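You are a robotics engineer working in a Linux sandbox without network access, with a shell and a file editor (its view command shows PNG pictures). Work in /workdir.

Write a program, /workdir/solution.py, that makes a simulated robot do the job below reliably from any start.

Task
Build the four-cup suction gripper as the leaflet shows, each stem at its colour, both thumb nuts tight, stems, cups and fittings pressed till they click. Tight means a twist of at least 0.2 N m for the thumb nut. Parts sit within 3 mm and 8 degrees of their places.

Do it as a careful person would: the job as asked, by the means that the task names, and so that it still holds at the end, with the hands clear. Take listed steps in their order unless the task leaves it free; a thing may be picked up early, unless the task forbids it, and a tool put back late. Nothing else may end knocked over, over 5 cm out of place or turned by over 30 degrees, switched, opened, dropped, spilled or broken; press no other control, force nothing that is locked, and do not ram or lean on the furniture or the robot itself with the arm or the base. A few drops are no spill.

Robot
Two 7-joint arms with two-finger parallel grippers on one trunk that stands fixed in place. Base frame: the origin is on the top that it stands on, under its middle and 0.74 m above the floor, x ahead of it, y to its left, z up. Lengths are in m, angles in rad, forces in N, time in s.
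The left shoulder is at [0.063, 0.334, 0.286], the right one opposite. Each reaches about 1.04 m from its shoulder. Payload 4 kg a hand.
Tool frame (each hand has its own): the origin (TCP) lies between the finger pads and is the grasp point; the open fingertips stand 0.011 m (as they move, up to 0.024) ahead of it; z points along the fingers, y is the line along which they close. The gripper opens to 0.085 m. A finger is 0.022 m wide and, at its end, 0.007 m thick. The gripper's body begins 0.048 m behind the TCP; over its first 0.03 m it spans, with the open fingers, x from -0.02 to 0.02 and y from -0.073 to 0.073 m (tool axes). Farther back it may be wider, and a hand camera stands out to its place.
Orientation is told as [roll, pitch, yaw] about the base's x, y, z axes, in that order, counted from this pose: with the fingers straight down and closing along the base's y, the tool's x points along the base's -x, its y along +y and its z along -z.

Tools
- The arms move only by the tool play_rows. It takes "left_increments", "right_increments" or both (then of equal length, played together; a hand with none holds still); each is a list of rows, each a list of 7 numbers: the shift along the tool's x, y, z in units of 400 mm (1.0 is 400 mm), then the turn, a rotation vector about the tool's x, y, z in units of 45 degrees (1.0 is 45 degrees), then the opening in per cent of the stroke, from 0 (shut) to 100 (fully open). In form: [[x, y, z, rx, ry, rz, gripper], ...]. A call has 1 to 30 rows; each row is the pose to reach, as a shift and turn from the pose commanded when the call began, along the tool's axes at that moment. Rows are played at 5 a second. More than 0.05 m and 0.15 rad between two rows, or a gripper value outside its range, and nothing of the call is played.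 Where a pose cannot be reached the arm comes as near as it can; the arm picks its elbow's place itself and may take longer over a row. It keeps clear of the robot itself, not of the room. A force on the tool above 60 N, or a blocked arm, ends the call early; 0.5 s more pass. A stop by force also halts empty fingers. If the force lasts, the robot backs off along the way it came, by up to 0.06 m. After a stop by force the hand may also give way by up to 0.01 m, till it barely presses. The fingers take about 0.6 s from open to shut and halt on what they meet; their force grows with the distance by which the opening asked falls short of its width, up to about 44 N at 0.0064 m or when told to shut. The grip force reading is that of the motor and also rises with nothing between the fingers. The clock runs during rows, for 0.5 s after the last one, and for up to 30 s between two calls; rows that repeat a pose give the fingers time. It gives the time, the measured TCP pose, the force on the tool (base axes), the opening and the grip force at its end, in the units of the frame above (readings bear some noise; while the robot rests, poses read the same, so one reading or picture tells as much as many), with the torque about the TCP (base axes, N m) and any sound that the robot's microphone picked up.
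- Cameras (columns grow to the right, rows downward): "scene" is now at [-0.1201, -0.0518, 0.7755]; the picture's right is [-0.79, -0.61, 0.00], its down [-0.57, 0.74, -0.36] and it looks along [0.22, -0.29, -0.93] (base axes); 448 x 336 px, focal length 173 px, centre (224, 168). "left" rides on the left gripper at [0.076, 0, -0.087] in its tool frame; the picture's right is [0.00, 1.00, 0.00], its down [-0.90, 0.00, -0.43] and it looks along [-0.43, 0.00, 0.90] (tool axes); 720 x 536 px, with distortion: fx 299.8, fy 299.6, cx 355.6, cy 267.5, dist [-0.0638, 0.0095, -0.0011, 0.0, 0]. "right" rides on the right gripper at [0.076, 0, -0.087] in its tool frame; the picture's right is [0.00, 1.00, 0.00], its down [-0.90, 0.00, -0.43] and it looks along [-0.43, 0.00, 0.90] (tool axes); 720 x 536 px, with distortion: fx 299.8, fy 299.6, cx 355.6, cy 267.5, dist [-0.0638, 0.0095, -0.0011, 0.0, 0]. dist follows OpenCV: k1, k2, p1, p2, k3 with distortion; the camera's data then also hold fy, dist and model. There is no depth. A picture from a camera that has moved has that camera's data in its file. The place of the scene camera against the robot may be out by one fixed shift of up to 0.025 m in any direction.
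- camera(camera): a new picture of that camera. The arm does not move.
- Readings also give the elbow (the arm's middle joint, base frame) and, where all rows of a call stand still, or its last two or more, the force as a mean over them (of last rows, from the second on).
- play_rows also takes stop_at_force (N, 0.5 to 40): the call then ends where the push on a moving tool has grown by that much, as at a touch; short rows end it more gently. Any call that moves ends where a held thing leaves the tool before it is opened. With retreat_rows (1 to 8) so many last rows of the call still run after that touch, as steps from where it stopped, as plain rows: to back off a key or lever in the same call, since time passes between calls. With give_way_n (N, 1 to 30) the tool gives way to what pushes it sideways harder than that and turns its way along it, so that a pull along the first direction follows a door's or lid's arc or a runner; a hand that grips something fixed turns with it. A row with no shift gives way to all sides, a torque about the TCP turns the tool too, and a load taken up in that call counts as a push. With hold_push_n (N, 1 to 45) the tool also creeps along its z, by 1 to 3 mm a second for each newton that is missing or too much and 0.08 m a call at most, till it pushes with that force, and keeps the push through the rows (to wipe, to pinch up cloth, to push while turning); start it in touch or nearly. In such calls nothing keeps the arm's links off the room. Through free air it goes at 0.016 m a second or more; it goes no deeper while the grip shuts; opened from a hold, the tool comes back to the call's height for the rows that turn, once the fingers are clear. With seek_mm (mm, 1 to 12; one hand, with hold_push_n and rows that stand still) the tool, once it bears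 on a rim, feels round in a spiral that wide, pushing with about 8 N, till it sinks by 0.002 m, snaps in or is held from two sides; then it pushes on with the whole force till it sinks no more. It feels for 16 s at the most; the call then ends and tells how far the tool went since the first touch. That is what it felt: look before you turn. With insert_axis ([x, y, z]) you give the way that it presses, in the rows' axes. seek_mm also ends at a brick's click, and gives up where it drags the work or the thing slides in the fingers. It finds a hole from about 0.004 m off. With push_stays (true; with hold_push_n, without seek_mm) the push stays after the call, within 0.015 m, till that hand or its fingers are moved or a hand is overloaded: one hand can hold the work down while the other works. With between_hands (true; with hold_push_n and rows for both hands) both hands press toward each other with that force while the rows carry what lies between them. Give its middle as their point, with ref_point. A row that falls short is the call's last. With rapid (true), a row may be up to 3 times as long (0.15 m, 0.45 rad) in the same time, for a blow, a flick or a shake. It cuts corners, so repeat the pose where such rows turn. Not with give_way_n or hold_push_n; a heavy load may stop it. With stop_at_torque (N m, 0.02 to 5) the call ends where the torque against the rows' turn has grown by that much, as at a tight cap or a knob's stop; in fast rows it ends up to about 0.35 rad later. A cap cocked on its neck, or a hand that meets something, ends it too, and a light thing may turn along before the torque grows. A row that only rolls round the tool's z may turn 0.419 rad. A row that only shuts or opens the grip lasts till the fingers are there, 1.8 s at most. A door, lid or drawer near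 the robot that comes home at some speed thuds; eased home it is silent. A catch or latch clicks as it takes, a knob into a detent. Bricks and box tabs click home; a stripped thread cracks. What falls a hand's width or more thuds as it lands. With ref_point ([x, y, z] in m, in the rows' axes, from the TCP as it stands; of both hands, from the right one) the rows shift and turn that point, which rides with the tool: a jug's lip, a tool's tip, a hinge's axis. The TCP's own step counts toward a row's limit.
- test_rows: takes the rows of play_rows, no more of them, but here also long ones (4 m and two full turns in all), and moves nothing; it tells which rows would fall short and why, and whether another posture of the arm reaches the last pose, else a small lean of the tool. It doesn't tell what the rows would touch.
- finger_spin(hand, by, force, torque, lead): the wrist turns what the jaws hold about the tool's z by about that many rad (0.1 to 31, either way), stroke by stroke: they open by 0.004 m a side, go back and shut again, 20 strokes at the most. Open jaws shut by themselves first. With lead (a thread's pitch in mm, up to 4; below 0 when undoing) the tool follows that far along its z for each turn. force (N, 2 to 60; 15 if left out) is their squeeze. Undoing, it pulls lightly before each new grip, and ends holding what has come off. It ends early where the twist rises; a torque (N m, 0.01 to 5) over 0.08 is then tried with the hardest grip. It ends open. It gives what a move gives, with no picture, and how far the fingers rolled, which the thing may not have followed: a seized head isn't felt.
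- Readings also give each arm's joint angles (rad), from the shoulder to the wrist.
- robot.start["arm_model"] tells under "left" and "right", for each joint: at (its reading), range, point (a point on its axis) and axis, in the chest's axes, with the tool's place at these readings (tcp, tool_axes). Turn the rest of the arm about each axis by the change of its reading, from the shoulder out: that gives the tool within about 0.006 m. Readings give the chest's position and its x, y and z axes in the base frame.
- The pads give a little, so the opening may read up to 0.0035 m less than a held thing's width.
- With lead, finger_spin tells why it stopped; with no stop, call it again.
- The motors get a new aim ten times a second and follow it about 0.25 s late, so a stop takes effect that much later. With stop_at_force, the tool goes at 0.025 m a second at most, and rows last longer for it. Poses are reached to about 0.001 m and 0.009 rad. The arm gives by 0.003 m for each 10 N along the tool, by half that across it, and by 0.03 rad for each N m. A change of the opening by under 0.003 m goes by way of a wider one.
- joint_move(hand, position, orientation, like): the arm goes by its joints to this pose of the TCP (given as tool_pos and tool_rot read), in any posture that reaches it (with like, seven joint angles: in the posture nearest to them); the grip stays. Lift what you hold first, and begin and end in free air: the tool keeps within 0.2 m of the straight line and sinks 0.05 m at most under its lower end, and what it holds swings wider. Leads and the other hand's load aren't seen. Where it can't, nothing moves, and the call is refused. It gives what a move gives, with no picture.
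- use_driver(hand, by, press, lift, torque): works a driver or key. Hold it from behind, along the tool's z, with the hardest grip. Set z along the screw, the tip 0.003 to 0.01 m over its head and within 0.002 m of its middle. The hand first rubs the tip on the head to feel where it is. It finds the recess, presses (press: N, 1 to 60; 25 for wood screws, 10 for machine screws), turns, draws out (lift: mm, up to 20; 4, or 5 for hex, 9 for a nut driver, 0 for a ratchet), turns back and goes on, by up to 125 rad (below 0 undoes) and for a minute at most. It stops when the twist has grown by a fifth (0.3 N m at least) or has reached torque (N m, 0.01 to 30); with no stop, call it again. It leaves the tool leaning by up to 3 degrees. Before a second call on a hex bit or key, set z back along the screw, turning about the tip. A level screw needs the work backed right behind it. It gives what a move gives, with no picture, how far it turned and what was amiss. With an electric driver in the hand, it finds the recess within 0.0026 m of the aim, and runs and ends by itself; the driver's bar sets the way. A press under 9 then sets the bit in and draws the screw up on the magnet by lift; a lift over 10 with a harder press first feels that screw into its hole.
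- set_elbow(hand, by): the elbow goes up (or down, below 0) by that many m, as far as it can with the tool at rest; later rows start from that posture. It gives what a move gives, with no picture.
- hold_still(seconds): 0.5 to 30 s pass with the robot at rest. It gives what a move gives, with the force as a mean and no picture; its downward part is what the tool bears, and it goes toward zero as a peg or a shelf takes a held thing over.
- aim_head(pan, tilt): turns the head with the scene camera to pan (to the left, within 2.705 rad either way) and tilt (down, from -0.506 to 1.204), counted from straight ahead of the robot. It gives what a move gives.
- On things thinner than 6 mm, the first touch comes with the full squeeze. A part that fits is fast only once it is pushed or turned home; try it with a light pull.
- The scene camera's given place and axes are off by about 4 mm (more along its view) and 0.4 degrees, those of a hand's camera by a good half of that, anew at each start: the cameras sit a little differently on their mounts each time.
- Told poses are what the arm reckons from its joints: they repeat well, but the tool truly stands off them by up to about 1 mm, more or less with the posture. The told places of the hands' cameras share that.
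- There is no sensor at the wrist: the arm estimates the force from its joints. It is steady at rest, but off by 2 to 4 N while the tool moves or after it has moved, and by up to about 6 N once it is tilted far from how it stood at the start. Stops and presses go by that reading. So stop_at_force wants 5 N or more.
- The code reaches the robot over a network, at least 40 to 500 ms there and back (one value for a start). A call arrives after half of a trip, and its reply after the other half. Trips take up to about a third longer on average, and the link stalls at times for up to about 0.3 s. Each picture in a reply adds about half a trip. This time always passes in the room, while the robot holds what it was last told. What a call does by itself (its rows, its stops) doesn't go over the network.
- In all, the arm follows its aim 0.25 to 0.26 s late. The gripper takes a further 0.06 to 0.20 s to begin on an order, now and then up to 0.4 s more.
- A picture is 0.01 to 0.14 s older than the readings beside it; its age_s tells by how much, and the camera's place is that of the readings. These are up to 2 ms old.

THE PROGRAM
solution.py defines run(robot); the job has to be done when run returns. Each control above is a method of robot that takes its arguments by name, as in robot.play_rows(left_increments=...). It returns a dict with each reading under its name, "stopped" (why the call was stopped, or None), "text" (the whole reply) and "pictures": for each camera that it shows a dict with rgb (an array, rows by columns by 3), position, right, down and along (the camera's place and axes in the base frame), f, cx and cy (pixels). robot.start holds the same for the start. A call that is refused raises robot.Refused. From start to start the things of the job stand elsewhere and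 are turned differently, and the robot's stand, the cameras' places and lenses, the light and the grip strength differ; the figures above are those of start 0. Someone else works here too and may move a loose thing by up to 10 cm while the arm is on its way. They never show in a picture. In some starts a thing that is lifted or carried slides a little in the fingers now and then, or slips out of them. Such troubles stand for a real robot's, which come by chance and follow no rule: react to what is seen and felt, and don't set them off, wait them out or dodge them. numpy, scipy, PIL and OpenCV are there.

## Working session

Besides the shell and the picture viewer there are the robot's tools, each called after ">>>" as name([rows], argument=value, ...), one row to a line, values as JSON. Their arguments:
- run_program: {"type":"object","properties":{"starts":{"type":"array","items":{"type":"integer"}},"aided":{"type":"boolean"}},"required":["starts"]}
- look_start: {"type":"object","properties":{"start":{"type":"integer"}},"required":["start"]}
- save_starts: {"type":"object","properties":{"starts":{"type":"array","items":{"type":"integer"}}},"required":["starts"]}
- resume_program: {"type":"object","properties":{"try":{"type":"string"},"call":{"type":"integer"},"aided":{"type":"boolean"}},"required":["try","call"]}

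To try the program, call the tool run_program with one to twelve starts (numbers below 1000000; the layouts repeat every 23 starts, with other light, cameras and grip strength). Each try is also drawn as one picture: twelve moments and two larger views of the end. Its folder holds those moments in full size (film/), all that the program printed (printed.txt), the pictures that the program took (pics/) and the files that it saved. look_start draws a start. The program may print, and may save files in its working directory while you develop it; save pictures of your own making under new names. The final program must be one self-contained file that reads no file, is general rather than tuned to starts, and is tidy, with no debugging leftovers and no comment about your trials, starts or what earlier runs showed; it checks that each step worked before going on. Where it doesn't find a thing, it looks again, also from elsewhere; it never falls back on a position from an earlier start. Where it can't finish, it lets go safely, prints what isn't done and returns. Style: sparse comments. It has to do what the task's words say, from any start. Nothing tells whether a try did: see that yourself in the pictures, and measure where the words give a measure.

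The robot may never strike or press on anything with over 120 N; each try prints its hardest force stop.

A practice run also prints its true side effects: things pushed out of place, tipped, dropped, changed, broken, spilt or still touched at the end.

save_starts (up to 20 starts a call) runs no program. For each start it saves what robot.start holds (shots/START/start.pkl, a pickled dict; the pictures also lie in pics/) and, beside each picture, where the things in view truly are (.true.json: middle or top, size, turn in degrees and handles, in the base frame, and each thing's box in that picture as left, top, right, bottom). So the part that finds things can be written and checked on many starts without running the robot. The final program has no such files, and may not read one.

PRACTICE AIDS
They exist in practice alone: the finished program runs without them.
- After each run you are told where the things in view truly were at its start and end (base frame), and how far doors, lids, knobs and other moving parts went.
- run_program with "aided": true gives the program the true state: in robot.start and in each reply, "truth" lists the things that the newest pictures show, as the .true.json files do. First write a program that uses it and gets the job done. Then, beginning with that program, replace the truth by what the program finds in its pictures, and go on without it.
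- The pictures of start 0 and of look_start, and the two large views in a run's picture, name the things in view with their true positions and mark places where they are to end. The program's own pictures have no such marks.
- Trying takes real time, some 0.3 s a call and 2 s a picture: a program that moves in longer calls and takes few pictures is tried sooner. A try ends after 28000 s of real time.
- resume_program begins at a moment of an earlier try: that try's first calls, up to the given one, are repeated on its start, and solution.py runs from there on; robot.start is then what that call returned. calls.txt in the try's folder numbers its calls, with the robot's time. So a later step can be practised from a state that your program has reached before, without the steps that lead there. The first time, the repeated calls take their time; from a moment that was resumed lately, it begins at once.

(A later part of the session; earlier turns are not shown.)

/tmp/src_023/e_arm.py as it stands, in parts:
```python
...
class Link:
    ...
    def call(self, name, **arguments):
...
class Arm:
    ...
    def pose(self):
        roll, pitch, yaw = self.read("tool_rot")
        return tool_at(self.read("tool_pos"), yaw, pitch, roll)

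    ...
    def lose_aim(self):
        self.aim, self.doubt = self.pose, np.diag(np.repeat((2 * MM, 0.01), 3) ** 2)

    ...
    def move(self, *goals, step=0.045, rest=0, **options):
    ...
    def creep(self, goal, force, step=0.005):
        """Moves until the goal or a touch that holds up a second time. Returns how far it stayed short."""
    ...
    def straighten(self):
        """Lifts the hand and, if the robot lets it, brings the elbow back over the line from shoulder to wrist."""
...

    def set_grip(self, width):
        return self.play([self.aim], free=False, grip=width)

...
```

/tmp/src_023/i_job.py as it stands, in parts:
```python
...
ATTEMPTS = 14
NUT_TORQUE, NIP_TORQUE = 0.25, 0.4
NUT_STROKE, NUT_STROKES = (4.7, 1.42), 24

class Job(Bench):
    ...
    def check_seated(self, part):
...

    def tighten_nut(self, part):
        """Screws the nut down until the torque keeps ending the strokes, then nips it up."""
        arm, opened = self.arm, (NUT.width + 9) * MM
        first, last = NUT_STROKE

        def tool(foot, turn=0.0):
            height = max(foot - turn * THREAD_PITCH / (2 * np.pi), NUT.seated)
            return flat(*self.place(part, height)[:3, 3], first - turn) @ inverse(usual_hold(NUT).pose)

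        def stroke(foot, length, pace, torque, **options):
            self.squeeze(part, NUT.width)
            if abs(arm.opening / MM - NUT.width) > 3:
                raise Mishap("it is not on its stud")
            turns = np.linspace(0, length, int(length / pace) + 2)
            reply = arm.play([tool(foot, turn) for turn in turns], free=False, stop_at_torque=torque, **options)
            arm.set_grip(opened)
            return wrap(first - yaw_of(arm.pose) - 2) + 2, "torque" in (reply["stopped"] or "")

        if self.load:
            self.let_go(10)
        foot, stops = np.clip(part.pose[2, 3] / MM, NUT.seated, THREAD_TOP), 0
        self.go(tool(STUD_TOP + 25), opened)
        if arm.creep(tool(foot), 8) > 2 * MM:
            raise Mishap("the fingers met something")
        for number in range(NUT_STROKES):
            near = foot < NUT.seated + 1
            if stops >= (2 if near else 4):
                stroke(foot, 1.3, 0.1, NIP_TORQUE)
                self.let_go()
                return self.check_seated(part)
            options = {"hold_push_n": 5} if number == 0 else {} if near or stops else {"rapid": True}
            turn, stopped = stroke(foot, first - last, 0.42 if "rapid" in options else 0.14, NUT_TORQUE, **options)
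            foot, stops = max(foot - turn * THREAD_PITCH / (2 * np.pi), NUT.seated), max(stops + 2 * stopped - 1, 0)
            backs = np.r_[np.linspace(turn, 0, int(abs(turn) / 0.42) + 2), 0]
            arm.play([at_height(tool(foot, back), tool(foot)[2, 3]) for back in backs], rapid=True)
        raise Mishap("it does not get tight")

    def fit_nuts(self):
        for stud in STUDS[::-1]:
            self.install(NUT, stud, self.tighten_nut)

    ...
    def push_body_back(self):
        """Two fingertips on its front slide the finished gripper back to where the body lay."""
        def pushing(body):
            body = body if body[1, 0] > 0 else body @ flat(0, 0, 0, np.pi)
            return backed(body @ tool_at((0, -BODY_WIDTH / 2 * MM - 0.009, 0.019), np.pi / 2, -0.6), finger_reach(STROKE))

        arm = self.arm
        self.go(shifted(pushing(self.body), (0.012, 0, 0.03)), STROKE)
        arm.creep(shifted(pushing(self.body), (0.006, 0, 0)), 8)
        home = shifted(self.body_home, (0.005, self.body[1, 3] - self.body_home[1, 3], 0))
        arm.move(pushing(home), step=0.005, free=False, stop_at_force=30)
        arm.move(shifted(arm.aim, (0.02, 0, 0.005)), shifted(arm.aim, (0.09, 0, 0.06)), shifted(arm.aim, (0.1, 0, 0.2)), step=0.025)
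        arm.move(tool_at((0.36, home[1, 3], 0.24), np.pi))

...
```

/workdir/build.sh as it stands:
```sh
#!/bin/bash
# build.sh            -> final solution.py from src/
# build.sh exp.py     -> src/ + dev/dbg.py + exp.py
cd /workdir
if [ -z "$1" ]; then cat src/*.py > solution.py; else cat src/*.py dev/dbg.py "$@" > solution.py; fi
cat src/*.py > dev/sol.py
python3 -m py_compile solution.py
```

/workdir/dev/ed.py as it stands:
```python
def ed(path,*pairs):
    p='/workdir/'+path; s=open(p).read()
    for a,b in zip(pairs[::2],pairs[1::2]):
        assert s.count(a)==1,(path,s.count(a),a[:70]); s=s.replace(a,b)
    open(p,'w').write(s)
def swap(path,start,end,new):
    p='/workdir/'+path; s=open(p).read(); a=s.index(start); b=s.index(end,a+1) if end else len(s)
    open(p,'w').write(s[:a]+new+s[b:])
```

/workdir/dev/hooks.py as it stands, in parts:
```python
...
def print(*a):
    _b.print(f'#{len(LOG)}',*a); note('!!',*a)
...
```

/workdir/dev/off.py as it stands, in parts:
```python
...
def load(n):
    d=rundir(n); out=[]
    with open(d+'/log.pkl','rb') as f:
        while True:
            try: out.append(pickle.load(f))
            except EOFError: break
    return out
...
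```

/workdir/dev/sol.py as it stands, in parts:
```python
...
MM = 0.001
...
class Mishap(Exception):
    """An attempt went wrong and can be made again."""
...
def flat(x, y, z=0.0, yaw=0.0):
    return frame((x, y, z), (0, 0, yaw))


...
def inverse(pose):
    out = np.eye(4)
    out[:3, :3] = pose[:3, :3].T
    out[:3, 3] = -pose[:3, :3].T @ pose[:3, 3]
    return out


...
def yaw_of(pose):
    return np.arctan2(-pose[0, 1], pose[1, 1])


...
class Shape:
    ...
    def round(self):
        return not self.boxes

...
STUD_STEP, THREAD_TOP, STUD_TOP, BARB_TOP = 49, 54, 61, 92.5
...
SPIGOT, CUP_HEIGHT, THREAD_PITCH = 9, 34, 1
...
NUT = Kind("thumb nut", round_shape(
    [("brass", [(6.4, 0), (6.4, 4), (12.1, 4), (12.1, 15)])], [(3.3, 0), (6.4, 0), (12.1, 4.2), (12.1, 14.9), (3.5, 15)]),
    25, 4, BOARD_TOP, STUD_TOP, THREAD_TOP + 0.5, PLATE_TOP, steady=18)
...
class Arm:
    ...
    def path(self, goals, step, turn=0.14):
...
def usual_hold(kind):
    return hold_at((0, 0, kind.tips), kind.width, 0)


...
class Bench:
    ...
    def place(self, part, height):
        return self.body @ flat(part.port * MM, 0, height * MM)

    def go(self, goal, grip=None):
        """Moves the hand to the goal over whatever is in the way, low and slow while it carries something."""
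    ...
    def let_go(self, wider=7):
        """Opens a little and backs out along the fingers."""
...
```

```bash
cd /workdir && cat > /tmp/n4.py <<'EOF'
import sys,pickle,numpy as np
sys.path.insert(0,'/workdir/dev')
from off import *
for st in sys.argv[2:]:
  L=load((int(sys.argv[1]),int(st))); print(st)
  for e in L:
    if any(x['name']=='finger_spin' for x in L[max(e['n']-3,0):e['n']+1]) and 'clock' in e:
        print(e['n'],e['name'][:6],(np.array(e['right_tool_pos'])*1000).round(1).tolist(),e['right_tool_rot'],np.round(e['right_joint angles'],1).tolist(),e['right_ft_force'],e['right_opening'],(e['stopped'] or '')[:30],[l[:150] for l in e['text'].split('\n') if 'reach' in l])
EOF
python3 /tmp/n4.py 24 43 52 | sed 's/, /,/g'
```

```text
43
88 play_r [316.8,-241.7,82.2] [0.002,-0.002,-2.583] [0.2,0.4,-0.2,2.4,0.2,0.4,0.0] [0.0,-1.1,-1.4] 0.0346  []
89 finger [315.9,-241.4,79.9] [-0.003,0.002,1.12] [0.9,0.4,0.7,2.4,-0.6,0.5,-1.7] [1.1,0.5,-0.4] 0.0382  []
90 finger [316.0,-241.4,78.6] [-0.015,0.0,1.691] [0.7,0.4,0.5,2.4,-0.5,0.4,-1.3] [1.0,-0.3,-0.1] 0.0389  []
91 finger [315.2,-241.0,77.0] [-0.011,0.014,2.248] [0.6,0.4,0.3,2.4,-0.3,0.4,-0.9] [2.0,-1.5,1.0] 0.0374  []
92 finger [315.6,-241.3,76.9] [-0.005,-0.011,0.984] [0.9,0.4,0.7,2.4,-0.6,0.5,-1.8] [1.1,-0.4,2.0] 0.0374 the twist at the wrist rose to []
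93 finger [315.8,-241.2,77.0] [-0.001,-0.01,0.499] [1.0,0.5,0.8,2.4,-0.7,0.5,-2.2] [1.3,-1.5,-0.8] 0.0385 the twist at the wrist rose to []
94 play_r [315.8,-241.2,76.9] [-0.001,-0.01,0.499] [1.0,0.5,0.8,2.4,-0.7,0.5,-2.2] [1.2,-1.3,-0.8] 0.0335  []
95 play_r [315.9,-242.6,76.0] [0.007,-0.009,-1.326] [1.1,1.7,2.2,2.4,-1.1,2.0,-3.1] [-0.3,-0.5,0.6] 0.0335  ['right hand out of reach,approached as far as the arm can: row 14 (row 14: joint 6,7 at its end (1 is at the shoulder); short by 0.001 m and 0.105 ra']
188 play_r [311.2,-368.9,81.3] [0.002,-0.002,-2.583] [0.2,0.4,0.5,2.4,-0.4,0.4,1.2] [-0.6,0.9,0.9] 0.0346  []
189 finger [311.7,-368.2,79.4] [-0.007,0.002,-1.201] [0.8,0.7,1.4,2.5,-1.0,0.9,-3.0] [0.2,-0.4,-0.3] 0.0385  []
190 finger [311.6,-368.6,77.7] [0.0,0.003,-1.205] [0.8,0.7,1.3,2.5,-1.0,0.8,-3.0] [1.3,0.2,-0.7] 0.0385  []
191 finger [311.0,-368.2,77.2] [0.0,0.016,-0.358] [0.7,0.6,1.1,2.4,-0.9,0.7,-2.3] [0.6,0.6,0.0] 0.0389 the twist at the wrist rose to []
192 play_r [311.0,-368.2,77.2] [0.0,0.016,-0.358] [0.7,0.6,1.1,2.4,-0.9,0.7,-2.3] [0.5,0.9,0.2] 0.0335  []
193 play_r [308.9,-369.8,75.9] [0.0,0.009,-1.9] [0.6,1.6,2.3,2.5,-1.1,2.1,-3.1] [0.8,0.3,-0.6] 0.0335  ['right hand out of reach,approached as far as the arm can: row 12 (row 12: joint 6,7 at its end (1 is at the shoulder); short by 0.002 m and 0.07 rad']
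261 play_r [288.4,-384.5,81.7] [0.018,0.036,-2.107] [0.5,1.6,2.3,2.5,-1.0,2.0,-3.1] [0.3,0.4,-1.9] 0.0338  []
262 finger [288.4,-384.5,81.6] [0.018,0.036,-2.107] [0.5,1.6,2.3,2.5,-1.0,2.0,-3.1] [0.4,1.1,-1.0] 0.0 the jaws are shut,and hold no []
263 finger [288.4,-384.5,81.6] [0.018,0.036,-2.107] [0.5,1.6,2.3,2.5,-1.0,2.0,-3.1] [0.8,0.7,-1.2] 0.0 the jaws are shut,and hold no []
264 finger [288.4,-384.5,81.6] [0.018,0.036,-2.107] [0.5,1.6,2.3,2.5,-1.0,2.0,-3.1] [0.7,0.3,-1.2] 0.0 the jaws are shut,and hold no []
265 finger [288.4,-384.5,81.6] [0.018,0.036,-2.107] [0.5,1.6,2.3,2.5,-1.0,2.0,-3.1] [0.9,0.5,-1.0] 0.0 the jaws are shut,and hold no []
266 play_r [288.4,-384.5,81.6] [0.018,0.036,-2.107] [0.5,1.6,2.3,2.5,-1.0,2.0,-3.1] [1.1,0.3,-1.0] 0.0079  []
267 play_r [287.4,-385.1,112.1] [0.018,0.036,-2.107] [0.5,1.5,2.4,2.5,-0.9,2.0,-3.1] [0.8,-1.9,-2.5] 0.0079  []
52
108 play_r [318.0,-255.7,81.5] [0.005,0.0,-2.586] [0.1,0.4,-0.2,2.4,0.2,0.4,0.1] [-0.9,0.8,-0.5] 0.0348  []
109 finger [318.8,-255.1,80.4] [0.007,0.002,1.117] [0.8,0.4,0.6,2.4,-0.5,0.5,-1.7] [-0.7,-0.5,-2.1] 0.0388  []
110 finger [318.8,-254.6,80.1] [0.019,0.0,1.679] [0.7,0.4,0.6,2.4,-0.5,0.5,-1.2] [0.8,0.8,-3.3] 0.0384  []
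111 finger [319.4,-255.6,78.8] [0.023,-0.011,2.238] [0.6,0.4,0.4,2.4,-0.3,0.5,-0.8] [1.6,0.8,-1.5] 0.0388  []
112 finger [319.1,-255.2,80.4] [-0.016,-0.01,-1.922] [0.1,0.4,-0.2,2.4,0.2,0.4,0.7] [-0.8,-0.1,-0.7] 0.0376 the twist at the wrist rose to []
113 finger [319.3,-254.7,83.0] [0.005,0.016,1.017] [1.0,0.5,0.9,2.4,-0.7,0.6,-1.7] [0.5,-0.4,-0.6] 0.038 the twist at the wrist rose to []
114 play_r [319.3,-254.7,83.0] [0.005,0.016,1.017] [1.0,0.5,0.9,2.4,-0.7,0.6,-1.7] [-0.1,-0.1,-0.7] 0.0344  []
115 play_r [318.5,-255.7,75.4] [0.002,-0.002,-2.382] [0.3,0.4,-0.0,2.4,0.0,0.4,0.5] [-1.2,-0.1,0.0] 0.0344  []
199 play_r [308.5,-382.8,81.5] [0.0,-0.007,-2.587] [0.0,0.3,0.3,2.4,-0.3,0.4,1.0] [-1.3,-0.5,-1.5] 0.0348  []
200 finger [309.5,-382.8,79.2] [0.012,0.009,-1.188] [0.7,0.7,1.4,2.5,-1.0,0.8,-2.9] [0.5,-0.6,-1.1] 0.0384  []
201 finger [309.4,-383.0,79.0] [0.014,0.0,-1.187] [0.7,0.6,1.3,2.5,-1.0,0.8,-2.9] [1.0,-1.3,-0.1] 0.0388  []
202 finger [309.3,-382.9,79.0] [-0.002,-0.026,0.403] [0.4,0.4,0.8,2.5,-0.8,0.5,-1.7] [0.2,0.3,-1.2] 0.038 the twist at the wrist rose to []
203 play_r [309.3,-382.9,78.9] [-0.002,-0.026,0.403] [0.4,0.4,0.8,2.5,-0.8,0.5,-1.7] [-0.3,0.5,-1.0] 0.0336  []
204 play_r [308.0,-383.9,76.5] [0.005,0.002,-1.95] [0.5,1.7,2.3,2.5,-1.1,2.1,-3.1] [0.7,-0.6,-1.7] 0.034  ['right hand out of reach,approached as far as the arm can: row 18 (row 18: joint 6,7 at its end (1 is at the shoulder); short by 0.002 m and 0.157 ra']
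272 play_r [286.7,-395.4,79.0] [0.019,0.037,-2.161] [0.4,1.6,2.3,2.5,-1.0,2.1,-3.1] [-0.1,-0.4,-1.0] 0.0336  []
273 finger [286.7,-395.4,79.0] [0.019,0.037,-2.161] [0.4,1.6,2.3,2.5,-1.0,2.1,-3.1] [-0.8,-0.2,0.5] 0.0243 the wrist has no room to roll []
274 finger [286.7,-395.5,79.0] [0.018,0.037,-2.161] [0.4,1.6,2.3,2.5,-1.0,2.1,-3.1] [0.7,-0.7,-1.3] 0.0243 the wrist has no room to roll []
275 finger [286.7,-395.4,79.0] [0.018,0.037,-2.161] [0.4,1.6,2.3,2.5,-1.0,2.1,-3.1] [1.3,0.0,-0.1] 0.0243 the wrist has no room to roll []
276 finger [286.7,-395.4,79.0] [0.018,0.037,-2.161] [0.4,1.6,2.3,2.5,-1.0,2.1,-3.1] [0.0,-0.2,-0.1] 0.0243 the wrist has no room to roll []
277 play_r [286.7,-395.4,79.0] [0.018,0.037,-2.161] [0.4,1.6,2.3,2.5,-1.0,2.1,-3.1] [-0.4,0.1,0.4] 0.0315  []
278 play_r [285.0,-396.0,109.4] [0.021,0.033,-2.16] [0.4,1.5,2.4,2.5,-0.9,2.0,-3.1] [0.9,-0.8,-0.5] 0.0315  []
```

```bash
cd /workdir && cat > /tmp/e3.py <<'EOF'
from ed import *
swap('src/i_job.py','    def tighten_nut','    def fit_nuts','''    def tighten_nut(self, part):
        """Spins the nut down until the twist has reached the torque, then nips it up."""
        arm = self.arm

        def tool(foot, yaw):
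            return flat(*self.place(part, foot)[:3, 3], yaw) @ inverse(usual_hold(NUT).pose)

        def spin(foot, angle, torque):
            reply = arm.spin(angle, torque, THREAD_PITCH)
            if "hold nothing" in (reply["stopped"] or ""):
                raise Mishap("it is not on its stud")
            foot = max(foot - reply["fingers rolled"] * THREAD_PITCH / (2 * np.pi), NUT.seated)
            arm.move(tool(foot, yaw_of(arm.aim)), step=0.003, rest=1)
            return foot, "rose to the torque" in (reply["stopped"] or "")

        if self.load:
            self.let_go(10)
        foot = np.clip(part.pose[2, 3] / MM, NUT.seated, THREAD_TOP)
        self.go(tool(STUD_TOP + 25, SPIN_YAW), (NUT.width + 9) * MM)
        if arm.creep(tool(foot, SPIN_YAW), 8) > 2 * MM:
            raise Mishap("the fingers met something")
        for _ in range(6):
            foot, tight = spin(foot, 11, NUT_TORQUE)
            if tight:
                break
        for torque in NIP_TORQUES if tight else ():
            spin(foot, 1.5, torque)
        self.let_go()
        arm.straighten()
        if not tight:
            raise Mishap("it does not get tight")
        self.check_seated(part)

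''')
ed('src/i_job.py','NUT_TORQUE, NIP_TORQUE = 0.25, 0.4\nNUT_STROKE, NUT_STROKES = (4.7, 1.42), 24','NUT_TORQUE, NIP_TORQUES = 0.24, (0.3, 0.38)\nSPIN_YAW = 3.7',
'arm.move(pushing(home), step=0.005, free=False, stop_at_force=30)','arm.creep(pushing(home), 40)')
ed('src/e_arm.py','''    def set_grip(''','''    def spin(self, angle, torque, pitch):
        reply = self.link.call("finger_spin", hand=self.hand, by=angle, torque=torque, lead=pitch, force=30)
        self.lose_aim()
        self.grip = self.opening
        return reply

    def set_grip(''')
EOF
PYTHONPATH=dev python3 /tmp/e3.py; ./build.sh
dev/tr.sh 23 49 478 499 170; for s in 41 42 43 44 45 46 47 48 49 50 51 52; do echo -n "$s: "; awk '/======== gasket/{f=1} /======== port/{printf " | "} /======== thumb/{f=0} f&&/stop_at_force.: 6/{match($0,/p\[[^]]*\]/); split(substr($0,RSTART,RLENGTH-1),a,", "); printf "%s%s ",a[3],(/stopped/?"*":"")}' runs/023_start$s/trace.txt; echo; done
```

```text
#478 947.1 r p[318.8,-334.2,164.5] r[0.002,0.003,-3.14] F[-1.3,-1.7,-1.8] o0.0207 g0.1 
#479 948.7 r {saf: 6} p[319.2,-334.3,147.2] r[0.002,0.001,-3.14] F[-0.4,0.4,-1.3] o0.0207 g0.1 
#480 949.7 r p[318.9,-334.3,144.7] r[0.002,0.001,-3.14] F[-0.7,-0.1,-1.1] o0.0207 g0.1 
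#481 950.5 r p[319.1,-334.3,144.8] r[0.002,0.003,-3.14] F[-0.8,-0.2,-1.1] o0.0207 g0.1 
#482 951.3 r p[319.3,-334.3,144.3] r[0.002,0.003,-3.14] F[-0.9,0.2,0.3] o0.0213 g0.1 
#483 952.1 r p[319.2,-334.3,144.3] r[0.002,0.003,-3.14] F[-0.7,0.3,0.7] o0.0213 g0.0 
#484 952.9 r p[319.2,-334.1,143.1] r[0.002,0.001,-3.14] F[-0.5,0.1,-0.8] o0.0207 g0.1 {heard: snap,pop}
#485 953.7 r p[319.2,-334.0,143.1] r[0.002,0.003,-3.14] F[-0.9,0.4,2.3] o0.0213 g0.1 
#486 954.5 r p[319.3,-334.0,143.1] r[0.002,0.003,-3.14] F[-0.9,0.6,2.2] o0.0213 g0.1 
#487 955.4 r p[319.4,-333.9,143.0] r[0.0,0.001,-3.14] F[-1.4,0.6,5.1] o0.0213 g0.0 
#488 956.2 r p[319.5,-334.0,143.0] r[0.002,0.001,-3.14] F[-1.5,0.9,5.2] o0.0213 g0.6 
#489 957.0 r p[319.6,-334.0,143.0] r[0.0,0.001,-3.14] F[-2.1,1.4,7.7] o0.0213 g0.3 
#490 958.2 r p[318.9,-334.4,162.6] r[0.002,0.003,-3.14] F[-0.1,1.0,-1.3] o0.0207 g0.1 
 !! something came loose: pressing the yellow stem again
#491 962.8 r p[319.1,-281.3,112.7] r[0.0,0.899,1.566] F[0.3,-0.4,-0.6] o0.0227 g0.1 
#492 963.6 r p[318.8,-290.6,105.1] r[0.0,0.899,1.566] F[0.4,-0.2,-1.2] o0.0227 g0.1 
#493 965.8 r {saf: 7} p[319.7,-319.3,82.7] r[0.0,0.899,1.566] F[-0.5,-0.6,-0.7] o0.0227 g0.1 
#494 967.0 r p[318.7,-319.3,82.6] r[-0.002,0.899,1.566] F[0.4,-1.0,-0.7] o0.0165 g23.3 
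#495 968.2 r p[318.6,-319.0,87.5] r[0.0,0.897,1.565] F[0.5,-1.1,-1.4] o0.0165 g23.7 
#496 969.5 r p[318.7,-319.0,83.9] r[-0.002,0.899,1.566] F[0.6,-1.5,-0.1] o0.0165 g23.9 
#497 970.3 r p[318.5,-318.9,83.2] r[-0.002,0.901,1.564] F[0.4,-1.5,3.2] o0.0165 g23.7 
#498 971.1 r p[318.4,-319.3,82.6] r[-0.005,0.901,1.562] F[0.0,-1.8,4.2] o0.0165 g24.1 {heard: snap}
#499 972.1 r p[319.4,-319.4,81.4] r[-0.005,0.901,1.562] F[0.3,-1.3,0.5] o0.0232 g0.0 
41: 68.1 56.0  | 71.9 60.6 
42: 68.0 55.8  | 78.0 66.6 
43: 68.4 55.9  | 71.5 60.2 
44: 68.8 56.0  | 72.1 60.4 
45: 68.3 56.2  | 71.9 60.3 
46: 68.7 56.1  | 71.8 60.1 
47: 68.6 61.1* 60.8* 57.3  | 71.6 60.4 
48: 68.5 55.7  | 71.3 61.1 
49: 69.0 56.1  | 71.2 59.6 
50: 68.8 56.0  | 71.6 60.2 
51: 68.4 55.7  | 71.8 61.1 
52: 68.0 55.2  | 72.0 60.4 
```

```bash
cd /workdir && grep -n "finger_spin\|def play_rows\|def joint_move" -A3 dev/mock.py | head -30; ./build.sh dev/hooks.py
```

```text
18:    def play_rows(s,**a):
19-        h='left' if 'left_increments' in a else 'right'; rows=a[h+'_increments']; P0=last=s.P[h]; s.n+=1
20-        assert 0<len(rows)<=30; st=s.st; st['stopped']=None; st['heard']=None; st['text']=''; j=s.job
21-        for r in rows:
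```

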